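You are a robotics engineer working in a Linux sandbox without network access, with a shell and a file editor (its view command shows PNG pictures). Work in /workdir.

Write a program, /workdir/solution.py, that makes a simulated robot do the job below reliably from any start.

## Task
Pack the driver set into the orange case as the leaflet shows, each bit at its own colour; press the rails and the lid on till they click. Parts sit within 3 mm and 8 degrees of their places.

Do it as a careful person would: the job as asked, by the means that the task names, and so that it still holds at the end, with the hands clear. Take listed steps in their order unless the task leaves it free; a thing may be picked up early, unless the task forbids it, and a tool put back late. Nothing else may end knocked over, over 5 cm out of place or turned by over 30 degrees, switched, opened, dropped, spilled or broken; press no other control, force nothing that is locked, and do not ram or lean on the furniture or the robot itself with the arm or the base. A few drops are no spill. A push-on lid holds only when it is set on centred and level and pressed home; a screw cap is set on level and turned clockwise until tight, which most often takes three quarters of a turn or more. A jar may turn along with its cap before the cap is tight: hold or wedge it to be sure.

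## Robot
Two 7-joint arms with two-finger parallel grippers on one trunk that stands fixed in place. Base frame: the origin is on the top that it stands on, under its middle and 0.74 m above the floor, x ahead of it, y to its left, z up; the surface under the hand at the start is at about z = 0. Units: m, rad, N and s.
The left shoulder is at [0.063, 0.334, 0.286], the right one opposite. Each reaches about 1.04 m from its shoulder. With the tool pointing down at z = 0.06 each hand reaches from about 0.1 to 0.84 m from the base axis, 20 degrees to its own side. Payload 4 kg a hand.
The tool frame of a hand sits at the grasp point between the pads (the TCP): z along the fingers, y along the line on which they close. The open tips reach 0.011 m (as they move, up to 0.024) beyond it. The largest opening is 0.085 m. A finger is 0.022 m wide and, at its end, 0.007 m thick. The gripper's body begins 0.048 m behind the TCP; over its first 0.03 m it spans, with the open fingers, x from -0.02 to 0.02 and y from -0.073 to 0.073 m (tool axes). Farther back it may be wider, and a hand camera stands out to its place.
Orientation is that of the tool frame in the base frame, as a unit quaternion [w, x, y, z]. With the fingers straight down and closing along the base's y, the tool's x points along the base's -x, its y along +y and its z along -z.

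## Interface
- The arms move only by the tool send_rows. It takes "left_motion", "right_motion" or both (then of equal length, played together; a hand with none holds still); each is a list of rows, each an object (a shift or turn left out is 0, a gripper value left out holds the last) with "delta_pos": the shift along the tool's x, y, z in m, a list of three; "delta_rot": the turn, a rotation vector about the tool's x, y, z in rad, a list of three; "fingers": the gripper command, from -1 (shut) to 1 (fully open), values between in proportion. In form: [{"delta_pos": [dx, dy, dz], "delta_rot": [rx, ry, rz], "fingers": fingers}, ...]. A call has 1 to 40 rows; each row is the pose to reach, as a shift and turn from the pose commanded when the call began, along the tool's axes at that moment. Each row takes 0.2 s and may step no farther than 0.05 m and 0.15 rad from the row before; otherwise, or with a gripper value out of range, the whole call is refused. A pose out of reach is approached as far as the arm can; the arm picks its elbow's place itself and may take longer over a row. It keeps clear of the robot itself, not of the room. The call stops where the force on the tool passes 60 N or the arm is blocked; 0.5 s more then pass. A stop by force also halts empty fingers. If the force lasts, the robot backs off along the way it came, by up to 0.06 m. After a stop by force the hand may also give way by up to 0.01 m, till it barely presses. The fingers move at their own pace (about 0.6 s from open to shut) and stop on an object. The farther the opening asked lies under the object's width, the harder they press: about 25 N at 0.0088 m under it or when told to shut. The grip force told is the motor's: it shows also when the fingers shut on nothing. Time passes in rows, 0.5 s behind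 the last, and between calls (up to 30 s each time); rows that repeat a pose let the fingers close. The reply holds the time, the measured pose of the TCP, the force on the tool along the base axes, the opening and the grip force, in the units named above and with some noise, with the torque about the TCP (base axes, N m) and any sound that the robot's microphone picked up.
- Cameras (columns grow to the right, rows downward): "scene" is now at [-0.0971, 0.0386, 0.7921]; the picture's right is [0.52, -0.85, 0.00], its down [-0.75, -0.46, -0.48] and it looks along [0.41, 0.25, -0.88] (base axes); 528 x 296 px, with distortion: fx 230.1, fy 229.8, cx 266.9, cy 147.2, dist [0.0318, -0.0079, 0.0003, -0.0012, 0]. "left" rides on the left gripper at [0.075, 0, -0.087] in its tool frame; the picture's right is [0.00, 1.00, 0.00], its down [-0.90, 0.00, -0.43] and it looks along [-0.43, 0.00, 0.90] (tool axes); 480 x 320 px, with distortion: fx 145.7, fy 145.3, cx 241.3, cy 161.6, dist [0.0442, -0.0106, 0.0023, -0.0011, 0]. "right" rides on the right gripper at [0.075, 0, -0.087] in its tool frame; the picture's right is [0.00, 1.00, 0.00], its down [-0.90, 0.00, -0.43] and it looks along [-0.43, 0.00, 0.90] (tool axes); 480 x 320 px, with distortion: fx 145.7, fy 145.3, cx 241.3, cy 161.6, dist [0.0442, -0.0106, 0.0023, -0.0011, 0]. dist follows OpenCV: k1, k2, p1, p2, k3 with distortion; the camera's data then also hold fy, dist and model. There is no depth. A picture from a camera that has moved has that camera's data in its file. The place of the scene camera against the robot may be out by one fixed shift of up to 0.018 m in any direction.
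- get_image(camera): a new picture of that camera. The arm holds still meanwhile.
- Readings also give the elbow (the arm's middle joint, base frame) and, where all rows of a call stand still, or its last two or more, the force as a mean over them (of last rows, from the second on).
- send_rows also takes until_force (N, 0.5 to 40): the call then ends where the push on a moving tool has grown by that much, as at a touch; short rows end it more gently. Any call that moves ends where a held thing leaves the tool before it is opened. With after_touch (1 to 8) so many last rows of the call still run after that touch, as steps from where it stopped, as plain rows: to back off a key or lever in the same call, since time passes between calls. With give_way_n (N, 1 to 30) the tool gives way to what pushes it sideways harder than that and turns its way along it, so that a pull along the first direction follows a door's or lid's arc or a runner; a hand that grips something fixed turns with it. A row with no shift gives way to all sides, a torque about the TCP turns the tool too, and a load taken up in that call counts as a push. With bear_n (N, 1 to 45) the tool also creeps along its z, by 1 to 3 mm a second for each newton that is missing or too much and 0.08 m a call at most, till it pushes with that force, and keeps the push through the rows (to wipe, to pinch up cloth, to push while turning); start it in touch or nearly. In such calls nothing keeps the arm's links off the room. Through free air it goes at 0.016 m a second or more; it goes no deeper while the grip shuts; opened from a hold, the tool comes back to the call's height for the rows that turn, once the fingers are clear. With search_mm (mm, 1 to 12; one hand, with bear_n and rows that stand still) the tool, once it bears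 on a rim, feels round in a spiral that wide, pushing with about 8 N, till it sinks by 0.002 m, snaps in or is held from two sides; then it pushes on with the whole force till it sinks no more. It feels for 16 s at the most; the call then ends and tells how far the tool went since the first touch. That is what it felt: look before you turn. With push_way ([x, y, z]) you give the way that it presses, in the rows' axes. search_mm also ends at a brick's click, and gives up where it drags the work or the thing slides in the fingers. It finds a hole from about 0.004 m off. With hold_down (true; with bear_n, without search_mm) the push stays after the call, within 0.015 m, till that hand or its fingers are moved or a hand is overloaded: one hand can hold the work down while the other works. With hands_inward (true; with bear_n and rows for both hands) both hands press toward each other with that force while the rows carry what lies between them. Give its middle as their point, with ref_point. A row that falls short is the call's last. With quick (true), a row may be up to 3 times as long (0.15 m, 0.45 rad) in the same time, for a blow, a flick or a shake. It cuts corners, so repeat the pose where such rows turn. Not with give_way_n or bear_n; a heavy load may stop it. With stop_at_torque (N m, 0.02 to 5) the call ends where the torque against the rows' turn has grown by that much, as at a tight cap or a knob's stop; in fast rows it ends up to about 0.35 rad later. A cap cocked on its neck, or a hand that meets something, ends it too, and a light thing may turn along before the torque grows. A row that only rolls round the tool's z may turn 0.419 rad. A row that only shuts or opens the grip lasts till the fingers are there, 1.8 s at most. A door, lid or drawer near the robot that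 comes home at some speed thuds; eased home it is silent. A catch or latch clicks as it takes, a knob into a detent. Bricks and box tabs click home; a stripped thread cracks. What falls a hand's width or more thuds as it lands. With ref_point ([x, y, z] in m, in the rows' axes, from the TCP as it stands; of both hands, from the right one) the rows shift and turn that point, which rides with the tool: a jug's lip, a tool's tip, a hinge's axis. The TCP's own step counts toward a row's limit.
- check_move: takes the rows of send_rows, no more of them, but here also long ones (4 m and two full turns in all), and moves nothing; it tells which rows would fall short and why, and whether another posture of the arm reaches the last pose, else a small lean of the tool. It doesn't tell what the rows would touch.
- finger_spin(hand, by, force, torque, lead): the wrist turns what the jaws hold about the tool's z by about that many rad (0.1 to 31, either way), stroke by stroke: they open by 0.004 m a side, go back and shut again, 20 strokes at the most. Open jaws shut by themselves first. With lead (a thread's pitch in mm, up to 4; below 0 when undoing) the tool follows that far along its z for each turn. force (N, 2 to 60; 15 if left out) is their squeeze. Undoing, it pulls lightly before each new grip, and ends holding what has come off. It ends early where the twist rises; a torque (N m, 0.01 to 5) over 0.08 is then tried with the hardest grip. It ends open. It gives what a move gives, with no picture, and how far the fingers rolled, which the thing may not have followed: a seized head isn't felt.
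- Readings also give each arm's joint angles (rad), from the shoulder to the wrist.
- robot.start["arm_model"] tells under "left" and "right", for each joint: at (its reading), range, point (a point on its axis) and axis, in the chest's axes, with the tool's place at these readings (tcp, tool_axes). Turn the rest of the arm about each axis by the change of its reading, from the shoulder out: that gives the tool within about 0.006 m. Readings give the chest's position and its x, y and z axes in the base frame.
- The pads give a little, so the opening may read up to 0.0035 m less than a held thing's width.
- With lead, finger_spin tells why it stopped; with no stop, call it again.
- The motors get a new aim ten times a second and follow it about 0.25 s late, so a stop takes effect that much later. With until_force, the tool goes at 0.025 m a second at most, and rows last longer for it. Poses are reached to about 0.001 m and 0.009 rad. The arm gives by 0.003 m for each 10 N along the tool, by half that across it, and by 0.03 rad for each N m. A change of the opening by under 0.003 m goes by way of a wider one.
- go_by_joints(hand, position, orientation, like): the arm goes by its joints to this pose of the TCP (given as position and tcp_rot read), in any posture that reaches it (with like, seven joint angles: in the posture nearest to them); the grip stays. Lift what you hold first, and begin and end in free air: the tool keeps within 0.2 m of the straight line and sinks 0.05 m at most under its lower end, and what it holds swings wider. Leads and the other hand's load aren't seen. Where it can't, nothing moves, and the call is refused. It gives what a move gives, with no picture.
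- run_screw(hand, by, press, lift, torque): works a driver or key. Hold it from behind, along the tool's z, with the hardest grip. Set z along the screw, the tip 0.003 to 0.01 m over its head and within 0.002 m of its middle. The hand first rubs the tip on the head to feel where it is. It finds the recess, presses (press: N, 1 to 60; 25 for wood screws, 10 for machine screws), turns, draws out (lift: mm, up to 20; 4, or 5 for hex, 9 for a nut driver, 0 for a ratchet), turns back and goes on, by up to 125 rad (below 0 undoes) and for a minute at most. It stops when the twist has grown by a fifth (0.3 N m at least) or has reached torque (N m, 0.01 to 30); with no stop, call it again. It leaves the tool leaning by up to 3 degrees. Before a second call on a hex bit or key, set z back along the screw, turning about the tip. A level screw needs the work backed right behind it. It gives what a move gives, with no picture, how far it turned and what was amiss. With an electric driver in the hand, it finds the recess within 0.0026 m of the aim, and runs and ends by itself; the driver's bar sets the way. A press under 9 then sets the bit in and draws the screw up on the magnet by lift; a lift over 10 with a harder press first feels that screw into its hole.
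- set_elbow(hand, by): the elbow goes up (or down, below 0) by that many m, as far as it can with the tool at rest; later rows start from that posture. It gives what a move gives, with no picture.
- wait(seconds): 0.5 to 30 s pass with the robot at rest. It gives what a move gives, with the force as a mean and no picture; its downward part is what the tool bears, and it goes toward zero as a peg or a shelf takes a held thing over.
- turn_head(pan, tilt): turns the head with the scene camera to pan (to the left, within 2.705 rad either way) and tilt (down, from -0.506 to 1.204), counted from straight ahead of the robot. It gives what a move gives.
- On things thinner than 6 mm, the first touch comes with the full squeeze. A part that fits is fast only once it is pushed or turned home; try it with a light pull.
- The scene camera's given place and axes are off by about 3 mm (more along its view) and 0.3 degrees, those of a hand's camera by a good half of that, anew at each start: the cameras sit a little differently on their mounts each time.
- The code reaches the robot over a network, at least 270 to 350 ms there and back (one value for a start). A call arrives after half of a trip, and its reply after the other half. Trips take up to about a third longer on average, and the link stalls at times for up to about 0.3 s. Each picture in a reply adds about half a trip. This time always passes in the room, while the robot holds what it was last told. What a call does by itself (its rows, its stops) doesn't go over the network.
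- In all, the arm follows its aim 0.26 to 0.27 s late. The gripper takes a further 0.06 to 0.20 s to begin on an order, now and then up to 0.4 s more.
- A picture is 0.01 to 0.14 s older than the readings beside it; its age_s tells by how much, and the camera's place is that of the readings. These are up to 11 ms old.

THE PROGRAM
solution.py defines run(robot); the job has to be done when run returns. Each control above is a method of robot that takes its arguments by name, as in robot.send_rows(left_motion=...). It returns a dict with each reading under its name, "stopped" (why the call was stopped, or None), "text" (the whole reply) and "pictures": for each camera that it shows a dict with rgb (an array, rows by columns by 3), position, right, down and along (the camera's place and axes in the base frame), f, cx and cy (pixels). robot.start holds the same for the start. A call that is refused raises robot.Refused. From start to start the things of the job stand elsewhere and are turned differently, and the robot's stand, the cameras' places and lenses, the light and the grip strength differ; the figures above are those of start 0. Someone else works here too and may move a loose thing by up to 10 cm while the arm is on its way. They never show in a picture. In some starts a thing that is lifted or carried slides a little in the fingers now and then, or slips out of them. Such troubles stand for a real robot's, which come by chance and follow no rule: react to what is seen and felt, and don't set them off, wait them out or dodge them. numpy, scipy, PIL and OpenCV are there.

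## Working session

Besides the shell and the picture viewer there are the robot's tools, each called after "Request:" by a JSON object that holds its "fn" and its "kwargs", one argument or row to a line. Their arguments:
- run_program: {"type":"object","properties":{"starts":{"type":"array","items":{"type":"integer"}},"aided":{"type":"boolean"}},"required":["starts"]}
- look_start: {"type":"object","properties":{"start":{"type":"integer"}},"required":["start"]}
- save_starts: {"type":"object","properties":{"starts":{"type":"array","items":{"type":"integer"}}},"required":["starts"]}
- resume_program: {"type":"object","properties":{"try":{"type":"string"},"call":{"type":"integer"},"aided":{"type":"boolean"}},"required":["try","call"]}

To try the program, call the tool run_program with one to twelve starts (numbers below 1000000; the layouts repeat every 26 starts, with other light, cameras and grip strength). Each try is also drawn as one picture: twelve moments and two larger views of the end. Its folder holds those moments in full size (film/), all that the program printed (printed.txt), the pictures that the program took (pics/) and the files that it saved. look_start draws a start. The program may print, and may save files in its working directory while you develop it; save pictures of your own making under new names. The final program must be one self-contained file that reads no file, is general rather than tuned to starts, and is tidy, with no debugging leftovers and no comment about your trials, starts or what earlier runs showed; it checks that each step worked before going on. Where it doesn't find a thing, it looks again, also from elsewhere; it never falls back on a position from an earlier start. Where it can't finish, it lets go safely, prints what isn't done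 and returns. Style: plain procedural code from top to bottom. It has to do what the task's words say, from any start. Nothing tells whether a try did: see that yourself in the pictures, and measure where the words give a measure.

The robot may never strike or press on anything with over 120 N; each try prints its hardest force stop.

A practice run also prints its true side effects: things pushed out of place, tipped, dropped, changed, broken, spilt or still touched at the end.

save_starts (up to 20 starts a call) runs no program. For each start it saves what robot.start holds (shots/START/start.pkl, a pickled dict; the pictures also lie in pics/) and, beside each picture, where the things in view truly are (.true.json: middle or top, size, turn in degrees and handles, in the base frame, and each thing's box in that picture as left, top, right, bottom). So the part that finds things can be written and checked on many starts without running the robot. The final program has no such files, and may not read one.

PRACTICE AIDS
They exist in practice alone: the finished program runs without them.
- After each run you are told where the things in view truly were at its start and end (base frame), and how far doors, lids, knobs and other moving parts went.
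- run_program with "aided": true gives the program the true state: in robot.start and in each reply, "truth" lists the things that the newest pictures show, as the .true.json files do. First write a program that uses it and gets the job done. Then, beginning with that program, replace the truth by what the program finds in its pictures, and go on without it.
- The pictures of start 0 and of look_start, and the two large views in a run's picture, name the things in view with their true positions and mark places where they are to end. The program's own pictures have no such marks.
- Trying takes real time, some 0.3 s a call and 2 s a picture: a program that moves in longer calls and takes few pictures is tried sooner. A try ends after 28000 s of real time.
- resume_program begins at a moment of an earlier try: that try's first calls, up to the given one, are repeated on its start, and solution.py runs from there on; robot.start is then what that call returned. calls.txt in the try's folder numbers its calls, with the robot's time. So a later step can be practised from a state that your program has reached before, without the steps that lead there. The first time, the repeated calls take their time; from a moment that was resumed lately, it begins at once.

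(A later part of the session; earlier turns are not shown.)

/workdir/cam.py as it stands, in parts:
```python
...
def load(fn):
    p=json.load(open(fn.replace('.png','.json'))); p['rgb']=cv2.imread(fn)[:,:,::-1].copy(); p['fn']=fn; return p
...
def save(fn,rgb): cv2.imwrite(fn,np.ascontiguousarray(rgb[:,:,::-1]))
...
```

View /workdir/tmp/a.png

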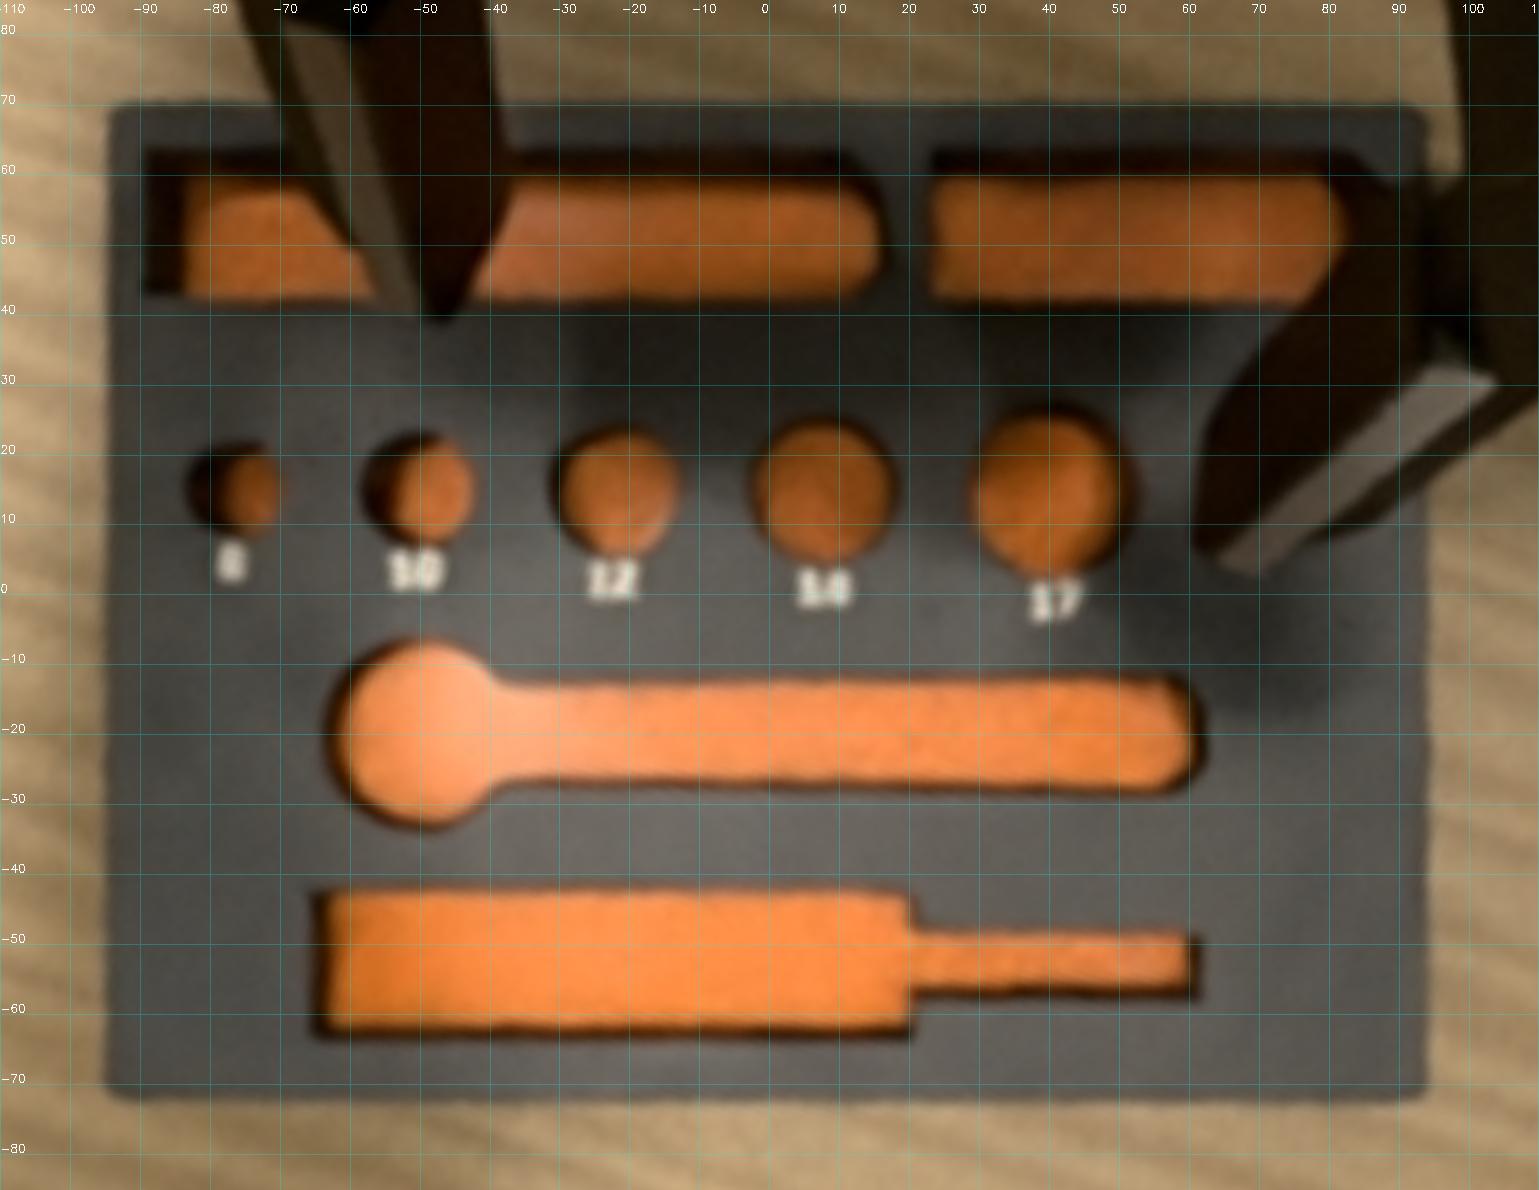

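View /workdir/tmp/b.png

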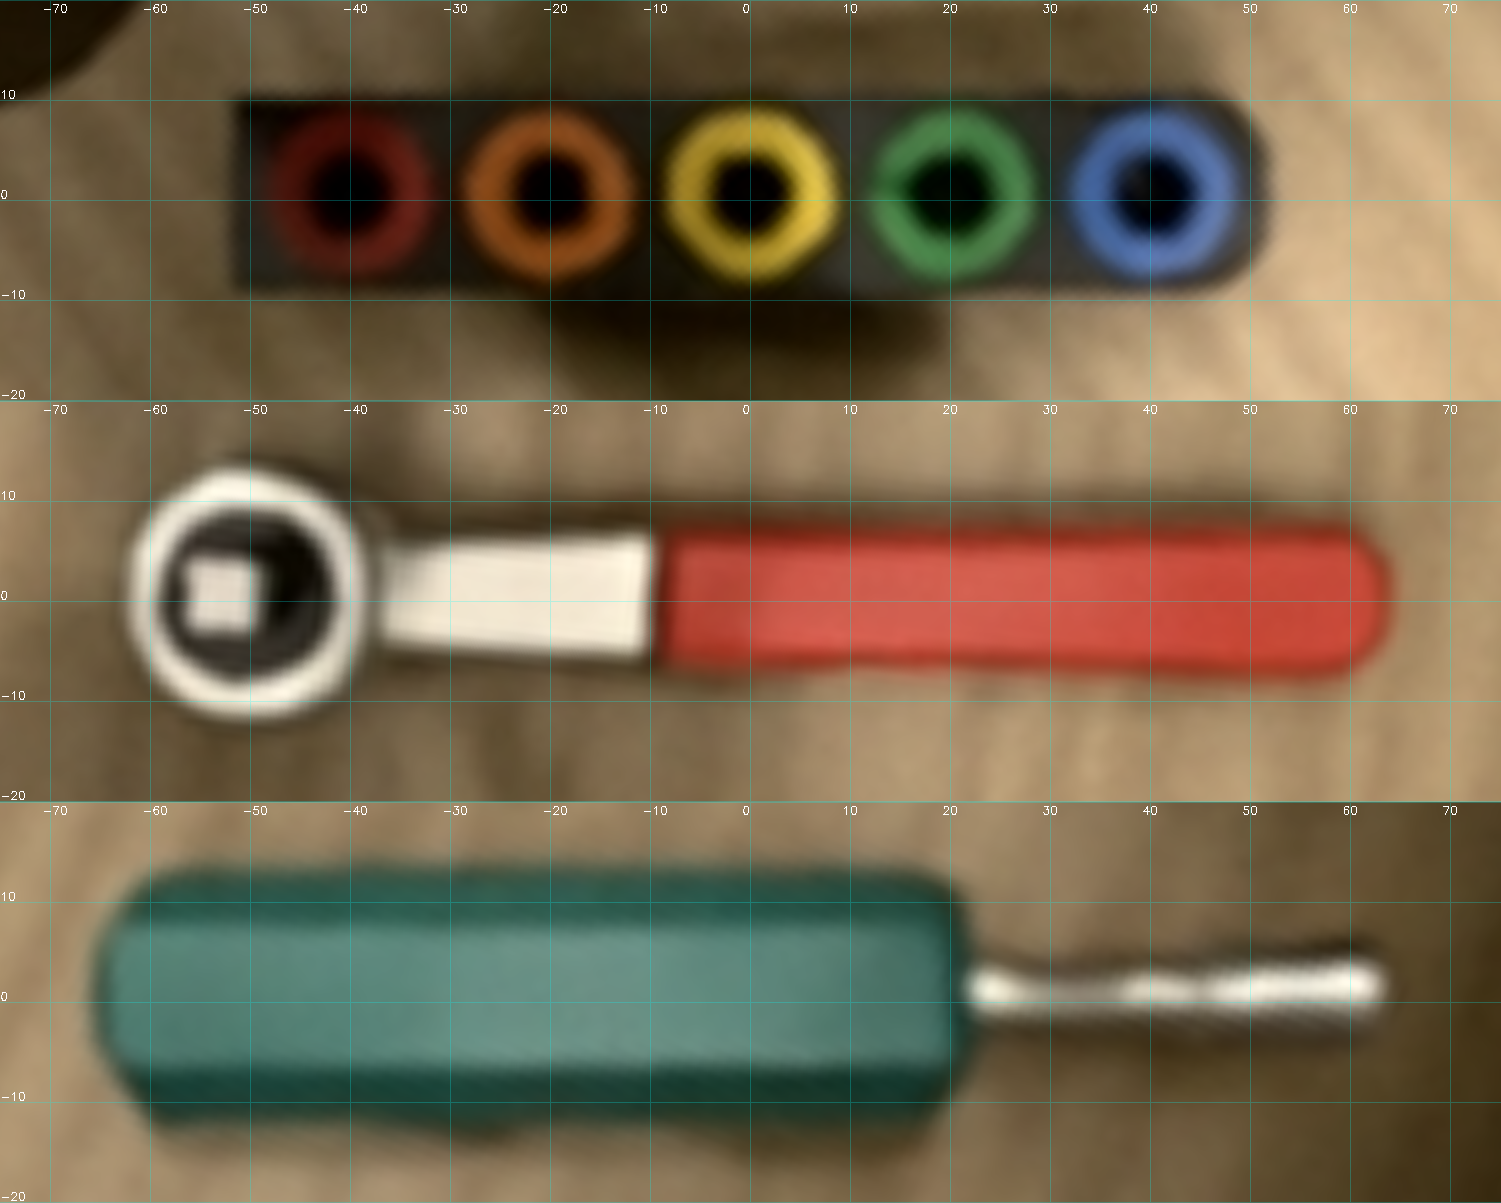

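```bash
cd /workdir; cat runs/006_start2/calls.txt | tr '\n' ';' | cut -c1-600; echo; python3 - <<'E'
import pickle,numpy as np
from scipy.spatial.transform import Rotation as Rot
np.set_printoptions(precision=4,suppress=True,linewidth=200)
out=pickle.load(open('runs/006_start2/out.pkl','rb'))
st=pickle.load(open('shots/2/start.pkl','rb'))
def fk(h,q):
    m=st['arm_model'][h]; R=np.eye(3); t=np.array(st['chest position']); pts=[]
    for a,p,d in zip(m['axis'],m['point'],np.array(q)-m['at']):
        pts.append(R@p+t)
        Rk=Rot.from_rotvec(np.array(a)/np.linalg.norm(a)*d).as_matrix(); t=t+R@(p-Rk@p); R=R@Rk
    return R@m['tcp']+t,R@np.array(m['tool_axes']).T,np.array(pts)
print(st['left_joint angles'])
for s,r in out:
    h=list(r['pictures'])[0]; p=r['pictures'][h]; q=s[h+'_tcp_rot']; R=Rot.from_quat(q[1:]+q[:1]).as_matrix()
    P=np.array(s[h+'_position']); Rc=np.array([p['right'],p['down'],p['along']])
    print(h,P,np.array(s[h+'_joint angles']),'fk',1000*(fk(h,s[h+'_joint angles'])[0]-P).round(4),'cam',1000*(R.T@(p['position']-P)).round(4),Rot.from_matrix(Rc@R).as_rotvec().round(3))
print(fk('left',np.zeros(7)));print(fk('right',np.zeros(7)))
E
```

```text
1 0.2 s check_move;2 1.6 s send_rows;3 3.8 s send_rows;4 4.0 s get_image;5 6.9 s send_rows;6 7.2 s get_image;7 10.1 s send_rows;8 10.4 s get_image;9 12.7 s send_rows;10 12.9 s get_image;11 14.8 s send_rows;12 15.1 s get_image;13 16.7 s send_rows;14 16.9 s get_image;15 19.4 s send_rows;16 19.7 s get_image;17 21.1 s send_rows;18 21.3 s get_image;19 23.7 s send_rows;20 24.0 s get_image;21 26.5 s send_rows;22 26.8 s get_image;23 29.3 s send_rows;24 29.6 s get_image;25 30.7 s send_rows;26 31.0 s get_image;27 32.9 s send_rows;28 33.2 s get_image;29 35.3 s send_rows;30 35.5 s get_image;31 37.1 s send

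[-0.525, 0.393, -0.997, 1.41, 0.33, 1.513, 2.686]
left [0.4172 0.195  0.0596] [-0.173  0.967 -0.777  1.613  0.454  1.215  2.407] fk [ 0.1 -0.3  0.3] cam [ 75.7  -0.3 -87.7] [ 0.348  0.35  -1.541]
left [0.4196 0.4512 0.1385] [-0.696  0.826 -0.794  1.559  0.532  1.464  2.901] fk [-0.6 -0.7  0.1] cam [ 75.4  -0.5 -87.5] [ 0.347  0.349 -1.54 ]
left [0.2129 0.3359 0.0595] [-0.6    0.716 -0.796  2.361  0.586  0.808  2.438] fk [-0.1 -0.1  0.1] cam [ 74.8  -1.2 -88. ] [ 0.349  0.348 -1.543]
left [0.2329 0.0928 0.0502] [ 0.112  0.857 -0.827  2.046  0.393  0.805  1.993] fk [-0.4  0.6  0.2] cam [ 75.7   0.2 -87.4] [ 0.345  0.351 -1.541]
left [0.3523 0.0129 0.058 ] [ 0.208  1.016 -0.808  1.524  0.384  1.155  2.091] fk [ 0.  -0.2  0.2] cam [ 75.4  -0.3 -87.3] [ 0.348  0.351 -1.541]
left [ 0.381  -0.0893  0.0813] [ 0.412  1.117 -0.803  1.124  0.354  1.375  2.073] fk [-0.1 -0.1  0.2] cam [ 75.3   0.1 -87.3] [ 0.346  0.35  -1.541]
left [0.4119 0.1945 0.0485] [-0.091  0.695 -0.644  2.063  0.716  0.613  2.096] fk [-0.5 -0.4  0.1] cam [ 75.3  -0.4 -87.8] [ 0.348  0.348 -1.541]
left [0.3902 0.2409 0.0493] [-0.195  0.642 -0.632  2.178  0.754  0.545  2.131] fk [-0.5 -0.1  0.3] cam [ 75.   -0.5 -87.9] [ 0.347  0.346 -1.543]
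left [0.3901 0.1498 0.0509] [ 0.051  0.688 -0.641  2.059  0.707  0.625  1.962] fk [-0.2 -1.1  0.3] cam [ 75.5  -0.6 -87.4] [ 0.347  0.349 -1.541]
left [0.2293 0.09   0.0519] [ 0.541  0.553 -0.546  2.321  0.71   0.433  1.459] fk [0.5 0.  0.5] cam [ 75.4   0.1 -87.4] [ 0.347  0.349 -1.541]
left [0.3498 0.0131 0.0593] [ 0.403  0.737 -0.635  1.885  0.639  0.726  1.733] fk [0.  0.1 0.2] cam [ 75.2  -0.5 -87.6] [ 0.346  0.349 -1.541]
left [0.3488 0.011  0.088 ] [ 0.382  0.693 -0.681  1.852  0.592  0.808  1.768] fk [ 0.6 -0.3  0.4] cam [ 75.1  -0.6 -87.4] [ 0.348  0.347 -1.542]
left [ 0.4695 -0.0999  0.0913] [ 0.506  0.972 -0.656  1.201  0.585  1.154  1.963] fk [0.9 0.3 1.1] cam [ 75.4   0.1 -87.9] [ 0.347  0.351 -1.541]
left [ 0.3928 -0.139   0.0897] [ 0.634  0.935 -0.651  1.292  0.578  1.103  1.798] fk [-0.8 -0.6  0.9] cam [ 75.7  -0.5 -87.8] [ 0.348  0.349 -1.541]
left [ 0.3895 -0.141   0.1892] [ 0.628  0.822 -0.702  1.175  0.51   1.309  1.85 ] fk [0.  0.8 0.1] cam [ 75.   -0.7 -88.1] [ 0.35   0.347 -1.542]
left [0.3916 0.4482 0.1916] [-1.145  0.464 -1.096  1.958  0.49   1.014  2.965] fk [-0.1 -0.2  0.6] cam [ 75.1  -0.7 -87.5] [ 0.347  0.348 -1.541]
left [0.3896 0.4506 0.1306] [-1.105  0.62  -1.084  2.056  0.716  0.901  2.759] fk [-0.1  0.5  0. ] cam [ 75.2  -0.3 -87.6] [ 0.346  0.348 -1.54 ]
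left [0.301  0.3521 0.2479] [-1.578  0.421 -1.878  2.122  0.44   1.187  2.642] fk [-0.5  0.5  0.5] cam [ 74.9   0.3 -88.2] [ 0.341  0.348 -1.543]
right [ 0.6006 -0.2229  0.1505] [-0.136  0.801 -0.632  1.328  0.478  1.168  2.602] fk [-0.2 -0.5  0.1] cam [ 77.6   1.6 -87.7] [ 0.352  0.351 -1.54 ]
right [ 0.6684 -0.22    0.0596] [-0.07   1.044 -0.572  1.112  0.543  1.129  2.646] fk [-0.5 -0.3 -0.4] cam [ 76.8   0.7 -87.7] [ 0.347  0.35  -1.543]
(array([0.0597, 0.3287, 1.3307]), array([[-1.    ,  0.0001, -0.    ],
       [-0.0001, -1.    , -0.    ],
       [-0.    , -0.    ,  1.    ]]), array([[0.0598, 0.33  , 0.1577],
       [0.0598, 0.3354, 0.286 ],
       [0.0598, 0.3418, 0.4965],
       [0.0598, 0.3354, 0.7068],
       [0.0597, 0.329 , 0.9153],
       [0.0597, 0.3289, 1.0212],
       [0.0597, 0.3287, 1.1887]]))
(array([ 0.0598, -0.3287,  1.3306]), array([[-1.    ,  0.0001, -0.    ],
       [-0.0001, -1.    ,  0.0001],
       [-0.    ,  0.0001,  1.    ]]), array([[ 0.0598, -0.33  ,  0.1577],
       [ 0.0598, -0.3353,  0.286 ],
       [ 0.0597, -0.3417,  0.4963],
       [ 0.0598, -0.3354,  0.7068],
       [ 0.0598, -0.329 ,  0.9152],
       [ 0.0598, -0.3288,  1.0211],
       [ 0.0598, -0.3286,  1.1886]]))
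```

```bash
cd /workdir; cat > lib1.py <<'E'
import numpy as np, cv2, pickle, time
from scipy.spatial.transform import Rotation as Rot
S={'r':{},'log':[]}
BASE={'left':np.array([0.06,0.33]),'right':np.array([0.06,-0.33])}
def note(r):
    S['r'].update(r); return r
def pose(h):
    r=S['r']; q=r[h+'_tcp_rot']
    return np.array(r[h+'_position']), Rot.from_quat([q[1],q[2],q[3],q[0]]).as_matrix()
def down(yaw=0,pitch=0):
    return Rot.from_euler('z',yaw).as_matrix()@Rot.from_euler('y',-pitch).as_matrix()@np.diag([-1.,1,-1])
def wrap(a): return (a+np.pi)%(2*np.pi)-np.pi
def yp(R): return np.arctan2(-R[0,1],R[1,1]), np.arcsin(-R[2,0])
def send(robot,h,poses,g=None,**kw):
    for i in range(0,len(poses),40):
        p0,R0=pose(h)
        rows=[{'delta_pos':list(R0.T@(p-p0)),'delta_rot':list(Rot.from_matrix(R0.T@R).as_rotvec())} for p,R in poses[i:i+40]]
        if g is not None:
            for r in rows: r['fingers']=g
        r=note(robot.send_rows(**{h+'_motion':rows},**kw))
        if r['stopped']: print('STOP',r['stopped']); break
    return r
def go(robot,h,p,yaw,pitch=0,g=None,step=0.04,**kw):
    p=np.array(p,float); p0,R0=pose(h); y0,t0=yp(R0)
    az=lambda p: np.arctan2(*(p[:2]-BASE[h])[::-1])
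    q7=S['r'][h+'_joint angles'][6]*(1 if h=='left' else -1)
    d=wrap(yaw-y0); q=q7-(d-(az(p)-az(p0)))
    if abs(q)>np.pi: d+=2*np.pi*np.sign(q)
    n=int(max(1,np.ceil(np.linalg.norm(p-p0)/step),np.ceil(np.hypot(d,pitch-t0)/0.135)))
    P=[(p0+(p-p0)*s,down(y0+d*s,t0+(pitch-t0)*s)) for s in np.arange(1,n+1)/n]
    for i in range(0,n,20): r=send(robot,h,P[i:i+20],g,**kw)
    return r
def snap(robot,h,tag=''):
    r=robot.get_image(camera=h); S['log'].append((tag,{k:v for k,v in S['r'].items() if k not in('pictures','truth','text')},r)); return r
def show(h,t=''):
    r=S['r']; print(t,r['clock'],r[h+'_position'],r[h+'_tcp_rot'],r[h+'_joint angles'],r[h+'_ft_force'],r[h+'_gripper_width'])
E
cat lib1.py > solution.py; cat >> solution.py <<'E'
def run(robot):
    t=time.time()
    try: main(robot)
    finally:
        pickle.dump(S['log'],open('out.pkl','wb')); print('real',t,time.time()-t)
        print(' '*3000)
def main(robot):
    note(robot.start)
    case=robot.start['truth'][0]
    for h in BASE:
        show(h); note(robot.set_elbow(hand=h,by=0.2)); show(h,'elbow')
    go(robot,'right',[0.25,-0.65,0.35],np.pi/2); show('right')
    go(robot,'left',[0.25,0.65,0.35],-np.pi/2); show('left')
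    note(robot.turn_head(pan=0.1,tilt=1.0)); snap(robot,'scene','scene')
    note(robot.turn_head(pan=2.5,tilt=-0.4)); snap(robot,'scene','x'); snap(robot,'right','x')
    for x,ys in ((0.27,(0.6,0.42,0.24,0.08)),(0.42,(0.1,0.3,0.55))):
        for y in ys:
            go(robot,'left',[x,y,0.22],-np.pi/2); show('left'); snap(robot,'left','survey')
    c=np.array(case['centre']); a=np.radians(case['yaw'])
    for k,(d,z) in enumerate([(0.04,0.08),(0.04,0.12),(0.04,0.08),(0.04,0.06)]):
        y=a+k*np.pi/2+0.3
        go(robot,'left',[c[0]+d*np.cos(y),c[1]+d*np.sin(y),z],y); show('left'); note(robot.wait(seconds=1)); show('left'); snap(robot,'left','cal')
    p,R=pose('left')
    for d in [(1,0,0),(0.3,0,0),(0.3,0,0),(-0.3,0,0),(-0.3,0,0),(0,0.3,0),(0,0.3,0),(0,-1,0),(0,0,-10),(0,0,10)]:
        p,R=pose('left'); send(robot,'left',[(p+np.array(d)/1000,R)]); p1=pose('left')[0]; note(robot.wait(seconds=1)); print(d,(1000*(p1-p)).round(1),(1000*(pose('left')[0]-p)).round(1))
    go(robot,'left',p+[0,0,0.2],yp(R)[0])
    go(robot,'left',[0.25,0.65,0.35],-np.pi/2);go(robot,'left',[0.05,0.8,0.35],np.pi/2+1); snap(robot,'left','x')
    for x,ys in ((0.27,(-0.42,-0.24,-0.08)),(0.42,(0.05,-0.12,-0.3))):
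        for y in ys:
            go(robot,'right',[x,y,0.22],np.pi/2); show('right'); snap(robot,'right','survey')
E
```

```text
(no output)
```

Request:
{"fn": "run_program", "kwargs": {
  "starts": [9,4,0],
  "aided": true
}}

```text
start 9: the program ran to its end; ended at 121 s after 73 calls; force stops 0; side effects: none; picture: runs/007_start9/film.png
truly, at the start (base frame, m): orange driver case middle [0.388, 0.369, 0.01], turned -91.0 degrees; red collar bit middle [0.365, 0.019, 0.033], turned -93.0 degrees; orange collar bit middle [0.37, 0.097, 0.033], turned -93.0 degrees; yellow collar bit middle [0.362, -0.033, 0.033], turned -93.0 degrees; green collar bit middle [0.373, 0.149, 0.033], turned -93.0 degrees; blue collar bit middle [0.368, 0.071, 0.033], turned -93.0 degrees; purple collar bit middle [0.364, -0.007, 0.033], turned -93.0 degrees; white collar bit middle [0.372, 0.123, 0.033], turned -93.0 degrees; pink collar bit middle [0.367, 0.045, 0.033], turned -93.0 degrees; eight millimetre socket middle [0.352, 0.201, 0.014], turned -17.0 degrees; ten millimetre socket middle [0.493, -0.12, 0.014], turned 137.0 degrees; twelve millimetre socket middle [0.257, 0.065, 0.014], turned -127.0 degrees; fourteen millimetre socket middle [0.452, -0.019, 0.014], turned 24.0 degrees; seventeen millimetre socket middle [0.15, 0.321, 0.014], turned -138.0 degrees; extension bar middle [0.293, 0.017, 0.027], turned -80.0 degrees; ratchet middle [0.071, 0.242, 0.012], turned -4.0 degrees
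truly, at the end (base frame, m): red collar bit middle [0.365, 0.019, 0.033], turned -93.0 degrees; yellow collar bit middle [0.362, -0.033, 0.033], turned -93.0 degrees; purple collar bit middle [0.364, -0.007, 0.033], turned -93.0 degrees; ten millimetre socket middle [0.493, -0.12, 0.014], turned 137.0 degrees; twelve millimetre socket middle [0.257, 0.065, 0.014], turned -127.0 degrees; fourteen millimetre socket middle [0.452, -0.019, 0.014], turned 24.0 degrees; extension bar middle [0.293, 0.017, 0.027], turned -80.0 degrees; ratchet middle [0.071, 0.242, 0.012], turned -4.0 degrees; long bit rail middle [0.139, 0.489, 0.011], turned 150.0 degrees; long torch body middle [0.37, -0.434, 0.066], turned -90.0 degrees; reflector middle [0.38, -0.314, 0.014], turned -90.0 degrees; torch head middle [0.34, -0.234, 0.028], turned -90.0 degrees; burnt lamp module middle [0.29, -0.314, 0.012], turned -90.0 degrees; leaflet middle [0.609, -0.434, 0.133], turned -90.0 degrees; long beech block middle [0.368, 0.058, 0.009], turned -93.0 degrees

start 4: the program ran to its end; ended at 122 s after 73 calls; force stops 0; side effects: none; picture: runs/007_start4/film.png
truly, at the start (base frame, m): orange driver case middle [0.306, -0.002, 0.01], turned -85.0 degrees; red collar bit middle [0.402, -0.276, 0.033], turned -96.0 degrees; orange collar bit middle [0.41, -0.199, 0.033], turned -96.0 degrees; yellow collar bit middle [0.397, -0.328, 0.033], turned -96.0 degrees; green collar bit middle [0.415, -0.147, 0.033], turned -96.0 degrees; blue collar bit middle [0.407, -0.224, 0.033], turned -96.0 degrees; purple collar bit middle [0.399, -0.302, 0.033], turned -96.0 degrees; white collar bit middle [0.413, -0.173, 0.033], turned -96.0 degrees; pink collar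 bit middle [0.405, -0.25, 0.033], turned -96.0 degrees; eight millimetre socket middle [0.489, -0.287, 0.014], turned -141.0 degrees; ten millimetre socket middle [0.286, -0.165, 0.014], turned -111.0 degrees; twelve millimetre socket middle [0.437, 0.017, 0.014], turned -46.0 degrees; fourteen millimetre socket middle [0.186, -0.237, 0.014], turned -175.0 degrees; seventeen millimetre socket middle [0.386, -0.448, 0.014], turned 31.0 degrees; extension bar middle [0.234, -0.239, 0.027], turned -100.0 degrees; ratchet middle [0.122, 0.107, 0.012], turned 7.0 degrees
truly, at the end (base frame, m): orange driver case middle [0.306, -0.002, 0.01], turned -85.0 degrees; red collar bit middle [0.402, -0.276, 0.033], turned -96.0 degrees; orange collar bit middle [0.41, -0.199, 0.033], turned -96.0 degrees; yellow collar bit middle [0.397, -0.328, 0.033], turned -96.0 degrees; green collar bit middle [0.415, -0.147, 0.033], turned -96.0 degrees; blue collar bit middle [0.407, -0.224, 0.033], turned -96.0 degrees; purple collar bit middle [0.399, -0.302, 0.033], turned -96.0 degrees; white collar bit middle [0.413, -0.173, 0.033], turned -96.0 degrees; pink collar bit middle [0.405, -0.25, 0.033], turned -96.0 degrees; eight millimetre socket middle [0.489, -0.287, 0.014], turned -141.0 degrees; twelve millimetre socket middle [0.437, 0.017, 0.014], turned -46.0 degrees; fourteen millimetre socket middle [0.186, -0.237, 0.014], turned -175.0 degrees; seventeen millimetre socket middle [0.386, -0.448, 0.014], turned 31.0 degrees; extension bar middle [0.234, -0.239, 0.027], turned -100.0 degrees; teal bit driver middle [0.156, -0.135, 0.011], turned 63.0 degrees; short bit rail middle [0.3, -0.331, 0.011], turned 134.0 degrees

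start 0: the program ran to its end; ended at 133 s after 75 calls; force stops 0; side effects: none; picture: runs/007_start0/film.png
truly, at the start (base frame, m): orange driver case middle [0.382, 0.263, 0.01], turned 84.0 degrees; red collar bit middle [0.449, -0.074, 0.033], turned -84.0 degrees; orange collar bit middle [0.44, 0.003, 0.033], turned -84.0 degrees; yellow collar bit middle [0.455, -0.126, 0.033], turned -84.0 degrees; green collar bit middle [0.435, 0.055, 0.033], turned -84.0 degrees; blue collar bit middle [0.443, -0.023, 0.033], turned -84.0 degrees; purple collar bit middle [0.452, -0.1, 0.033], turned -84.0 degrees; white collar bit middle [0.438, 0.029, 0.033], turned -84.0 degrees; pink collar bit middle [0.446, -0.049, 0.033], turned -84.0 degrees; eight millimetre socket middle [0.256, 0.101, 0.014], turned 38.0 degrees; ten millimetre socket middle [0.263, 0.153, 0.014], turned -159.0 degrees; twelve millimetre socket middle [0.649, -0.03, 0.014], turned -174.0 degrees; fourteen millimetre socket middle [0.249, -0.194, 0.014], turned -104.0 degrees; seventeen millimetre socket middle [0.293, -0.102, 0.014], turned -145.0 degrees; extension bar middle [0.357, -0.028, 0.027], turned -70.0 degrees; ratchet middle [0.133, 0.009, 0.012], turned -56.0 degrees
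truly, at the end (base frame, m): red collar bit middle [0.449, -0.074, 0.033], turned -84.0 degrees; orange collar bit middle [0.44, 0.003, 0.033], turned -84.0 degrees; yellow collar bit middle [0.455, -0.126, 0.033], turned -84.0 degrees; green collar bit middle [0.435, 0.055, 0.033], turned -84.0 degrees; blue collar bit middle [0.443, -0.023, 0.033], turned -84.0 degrees; purple collar bit middle [0.452, -0.1, 0.033], turned -84.0 degrees; white collar bit middle [0.438, 0.029, 0.033], turned -84.0 degrees; pink collar bit middle [0.446, -0.049, 0.033], turned -84.0 degrees; eight millimetre socket middle [0.256, 0.101, 0.014], turned 38.0 degrees; ten millimetre socket middle [0.263, 0.153, 0.014], turned -159.0 degrees; fourteen millimetre socket middle [0.249, -0.194, 0.014], turned -104.0 degrees; seventeen millimetre socket middle [0.293, -0.102, 0.014], turned -145.0 degrees; extension bar middle [0.357, -0.028, 0.027], turned -70.0 degrees; teal bit driver middle [0.314, 0.036, 0.011], turned 156.0 degrees; long bit rail middle [0.17, 0.493, 0.011], turned -42.0 degrees; short bit rail middle [0.549, -0.106, 0.011], turned -162.0 degrees
```

```bash
cd /workdir; ls runs; grep real runs/*/printed.txt; cut -c1-200 runs/*start9/printed.txt
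```

```text
004_start0
005_start0
006_start2
007_start0
007_start4
007_start9
runs/007_start0/printed.txt:real 1797944329.484197 119.02216339111328
runs/007_start4/printed.txt:real 1797944331.101729 114.05178117752075
runs/007_start9/printed.txt:real 1797944329.0726914 112.81743335723877
 0.0 [0.437, 0.6217, 0.2402] [0.0, 0.0, 1.0, 0.0] [-0.499, 0.454, 0.246, 1.497, -0.115, 1.203, -2.379] [-0.5, 0.6, 0.2] 0.0851
elbow 1.0 [0.437, 0.6217, 0.2402] [0.0, 0.0, 1.0, 0.0] [-0.499, 0.454, 0.246, 1.497, -0.115, 1.203, -2.379] [-0.4, 0.3, -0.5] 0.0851
 1.0 [0.3762, 0.005, 0.31] [0.0, 0.0, 1.0, 0.0] [0.824, 0.368, 0.019, 1.391, -0.007, 1.382, 2.337] [-0.3, 0.1, 0.0] 0.0851
elbow 2.1 [0.3762, 0.005, 0.31] [0.0, 0.0, 1.0, 0.0] [0.824, 0.368, 0.019, 1.391, -0.007, 1.382, 2.337] [0.0, 0.1, -0.5] 0.0851
 11.0 [0.2498, -0.6489, 0.3509] [0.0, -0.706, 0.708, -0.003] [-0.194, 0.19, 1.037, 1.59, -0.166, 1.45, -0.333] [-0.2, -0.1, 0.0] 0.0851
 14.3 [0.2504, 0.6505, 0.3507] [0.001, 0.707, 0.707, 0.002] [-0.934, 0.141, 0.126, 1.566, -0.021, 1.433, -0.508] [0.1, 0.3, -0.1] 0.0851
 22.1 [0.2693, 0.6, 0.2204] [0.001, 0.706, 0.708, 0.001] [-0.841, 0.182, 0.089, 1.96, -0.021, 0.998, -0.634] [-0.2, 0.2, 0.7] 0.0851
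 24.5 [0.2682, 0.4202, 0.2191] [-0.004, 0.709, 0.705, -0.002] [-0.545, -0.07, -0.129, 2.238, -0.003, 0.981, -1.147] [0.8, 0.2, 0.5] 0.0851
 27.6 [0.2721, 0.2406, 0.2204] [0.003, 0.708, 0.707, 0.001] [-0.339, -0.08, -0.667, 2.224, -0.063, 0.976, -1.862] [0.5, 0.3, 0.1] 0.0851
 29.8 [0.2698, 0.0802, 0.219] [-0.003, 0.708, 0.706, 0.001] [0.147, 0.257, -0.873, 1.976, 0.229, 1.018, -2.695] [0.1, 0.3, 0.3] 0.0851
 32.7 [0.4191, 0.1006, 0.221] [0.003, 0.706, 0.708, -0.002] [0.021, 0.478, -0.794, 1.686, 0.368, 1.127, -2.492] [0.0, -0.5, -0.1] 0.0851
 35.8 [0.4209, 0.2998, 0.2185] [-0.001, 0.706, 0.708, -0.002] [-0.55, 0.337, -0.813, 1.878, 0.279, 1.047, -1.95] [-0.1, -0.3, -0.2] 0.0851
 38.5 [0.4186, 0.55, 0.2228] [0.0, 0.706, 0.708, 0.001] [-1.047, 0.44, -0.707, 1.7, 0.314, 1.115, -1.325] [-0.8, -0.1, -0.1] 0.0851
 42.0 [0.3996, 0.3311, 0.0803] [0.002, 0.601, 0.799, 0.0] [-0.384, 0.515, -0.501, 2.161, 0.454, 0.564, -2.302] [-0.4, -0.2, -0.6] 0.0851
 43.8 [0.3997, 0.331, 0.0804] [0.002, 0.601, 0.799, 0.0] [-0.382, 0.515, -0.501, 2.161, 0.454, 0.564, -2.302] [0.1, 0.2, -1.2] 0.0851
 53.7 [0.4269, 0.3797, 0.1202] [-0.001, -0.14, 0.99, -0.003] [-0.963, 1.154, -1.628, 2.005, 1.164, 1.443, 1.833] [-0.2, -0.4, 0.8] 0.0851
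 55.5 [0.4268, 0.3798, 0.1201] [-0.001, -0.142, 0.99, -0.002] [-0.963, 1.152, -1.628, 2.005, 1.164, 1.443, 1.829] [0.1, -0.4, 0.5] 0.0851
 59.2 [0.3763, 0.408, 0.0792] [-0.002, 0.799, -0.601, -0.001] [-1.07, 0.949, -1.349, 2.19, 1.136, 1.07, 0.353] [-0.3, -0.3, 1.0] 0.0851
 61.0 [0.3765, 0.4078, 0.0793] [-0.002, 0.799, -0.602, -0.001] [-1.07, 0.949, -1.351, 2.19, 1.136, 1.07, 0.356] [-0.1, 0.5, 0.0] 0.0851
 64.7 [0.3499, 0.358, 0.0606] [-0.001, 0.99, 0.143, 0.001] [-0.798, 0.698, -0.99, 2.316, 1.031, 0.679, -1.267] [0.2, -0.4, 0.2] 0.0851
 66.6 [0.3504, 0.3583, 0.0608] [-0.001, 0.99, 0.142, 0.001] [-0.799, 0.698, -0.991, 2.314, 1.031, 0.681, -1.262] [0.5, -1.0, 0.4] 0.0851
(1, 0, 0) [ 1.  -0.4  0.1] [ 0.9 -0.4  0.1]
(0.3, 0, 0) [0. 0. 0.] [0. 0. 0.]
(0.3, 0, 0) [0. 0. 0.] [0. 0. 0.]
(-0.3, 0, 0) [0. 0. 0.] [0. 0. 0.]
(-0.3, 0, 0) [0. 0. 0.] [0. 0. 0.]
(0, 0.3, 0) [0. 0. 0.] [0. 0. 0.]
(0, 0.3, 0) [-0.9  0.4 -0.1] [-0.8  0.5 -0.1]
(0, -1, 0) [ 0.1 -1.5  0. ] [ 0.2 -1.4  0.2]
(0, 0, -10) [  0.4   0.4 -10.1] [  0.4   0.4 -10.1]
(0, 0, 10) [-0.4 -0.3 10. ] [-0.4 -0.5  9.8]
 107.0 [0.2696, -0.4211, 0.2198] [-0.002, -0.706, 0.708, -0.004] [0.215, -0.113, 0.565, 2.258, 0.082, 0.976, -1.269] [0.3, 0.5, 0.1] 0.0851
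 110.1 [0.2699, -0.2407, 0.2217] [0.0, 0.708, -0.706, -0.004] [0.461, -0.08, 0.07, 2.238, -0.002, 0.988, -1.958] [0.0, 0.3, -0.7] 0.0851
 112.4 [0.2702, -0.0776, 0.2197] [0.001, 0.708, -0.706, 0.001] [0.719, 0.164, -0.176, 1.99, 0.035, 0.993, -2.48] [0.3, 0.0, 0.6] 0.0851
 114.9 [0.4212, 0.0462, 0.2207] [-0.001, 0.708, -0.706, -0.001] [0.764, 0.572, -0.065, 1.358, 0.035, 1.213, -2.4] [0.5, 0.1, 0.3] 0.0851
 118.0 [0.4179, -0.1176, 0.2204] [0.001, -0.705, 0.709, 0.001] [0.515, 0.342, -0.024, 1.735, 0.007, 1.065, -2.115] [-0.6, 0.6, 0.8] 0.0851
 120.3 [0.4181, -0.3007, 0.2196] [0.002, -0.705, 0.709, 0.002] [0.152, 0.222, 0.096, 1.911, -0.031, 1.011, -1.618] [-0.4, 0.1, 0.0] 0.0851
real 1797944329.0726914 112.81743335723877
                                                                                                                                                                                                        
```

```bash
cd /workdir; python3 - <<'E'
from cam import *
import pickle
T={}
for s in (9,4,0):
    L=pickle.load(open(f'runs/007_start{s}/out.pkl','rb'))
    T={}
    for tag,st,r in L:
        for t in r['truth']: T[t['name']]=t
    print(s)
    for n,t in T.items():
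        if not any(k in n for k in('collar','socket','case','extension','ratchet')): print('  ',n,t.get('centre'),t.get('size'),t.get('yaw'),t.get('foot_top_z'))
L=pickle.load(open(f'runs/007_start9/out.pkl','rb'))
ims=[list(r['pictures'].values())[0]['rgb'] for tag,st,r in L if tag=='survey']
save('tmp/a.png',np.vstack([np.hstack(ims[i:i+4]) for i in (0,4,8)]))
save('tmp/b.png',cv2.resize(L[0][2]['pictures']['scene']['rgb'],None,fx=2,fy=2,interpolation=cv2.INTER_CUBIC))
E
```

```text
9
   teal bit driver [0.277, 0.218, 0.011] [0.124, 0.025, 0.022] -89.0 [0.0, 0.022]
   short bit rail [0.249, 0.338, 0.011] [0.064, 0.02, 0.022] -172.0 [0.0, 0.022]
   long torch body [0.37, -0.434, 0.066] [0.048, 0.048, 0.116] -90.0 [0.008, 0.124]
   red scrap tray [0.445, -0.619, 0.011] [0.11, 0.085, 0.022] -90.0 [0.0, 0.022]
   long bit rail [0.139, 0.489, 0.011] [0.104, 0.02, 0.022] 150.0 [0.0, 0.022]
   leaflet [0.609, -0.434, 0.133] [0.42, 0.193, 0.265] -90.0 [0.0, 0.265]
   long beech block [0.368, 0.058, 0.009] [0.216, 0.044, 0.018] -93.0 [0.0, 0.018]
   burnt lamp module [0.29, -0.314, 0.012] [0.026, 0.026, 0.024] -90.0 [0.0, 0.025]
   reflector [0.38, -0.314, 0.014] [0.038, 0.038, 0.028] -90.0 [0.0, 0.028]
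   torch head [0.34, -0.234, 0.028] [0.049, 0.049, 0.055] -90.0 [0.0, 0.055]
4
   teal bit driver [0.156, -0.135, 0.011] [0.124, 0.025, 0.022] 63.0 [0.0, 0.022]
   long bit rail [0.1, 0.213, 0.011] [0.104, 0.02, 0.022] 136.0 [0.0, 0.022]
   short bit rail [0.3, -0.331, 0.011] [0.064, 0.02, 0.022] 134.0 [0.0, 0.022]
   long torch body [0.32, -0.784, 0.066] [0.048, 0.048, 0.116] -90.0 [0.008, 0.124]
   torch head [0.29, -0.584, 0.028] [0.049, 0.049, 0.055] -90.0 [0.0, 0.055]
   burnt lamp module [0.24, -0.664, 0.012] [0.026, 0.026, 0.024] -90.0 [0.0, 0.025]
   reflector [0.33, -0.664, 0.014] [0.038, 0.038, 0.028] -90.0 [0.0, 0.028]
   leaflet [0.564, 0.0, 0.133] [0.42, 0.193, 0.265] -90.0 [0.0, 0.265]
   long beech block [0.406, -0.237, 0.009] [0.216, 0.044, 0.018] -96.0 [0.0, 0.018]
0
   teal bit driver [0.314, 0.036, 0.011] [0.124, 0.025, 0.022] 156.0 [0.0, 0.022]
   long bit rail [0.17, 0.493, 0.011] [0.104, 0.02, 0.022] -42.0 [0.0, 0.022]
   short bit rail [0.549, -0.106, 0.011] [0.064, 0.02, 0.022] -162.0 [0.0, 0.022]
   long torch body [0.37, -0.534, 0.066] [0.048, 0.048, 0.116] -90.0 [0.008, 0.124]
   red scrap tray [0.445, -0.719, 0.011] [0.11, 0.085, 0.022] -90.0 [0.0, 0.022]
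   burnt lamp module [0.29, -0.414, 0.012] [0.026, 0.026, 0.024] -90.0 [0.0, 0.025]
   reflector [0.38, -0.414, 0.014] [0.038, 0.038, 0.028] -90.0 [0.0, 0.028]
   leaflet [0.609, -0.534, 0.133] [0.42, 0.193, 0.265] -90.0 [0.0, 0.265]
   long beech block [0.445, -0.036, 0.009] [0.216, 0.044, 0.018] -84.0 [0.0, 0.018]
   torch head [0.34, -0.334, 0.028] [0.049, 0.049, 0.055] -90.0 [0.0, 0.055]
```

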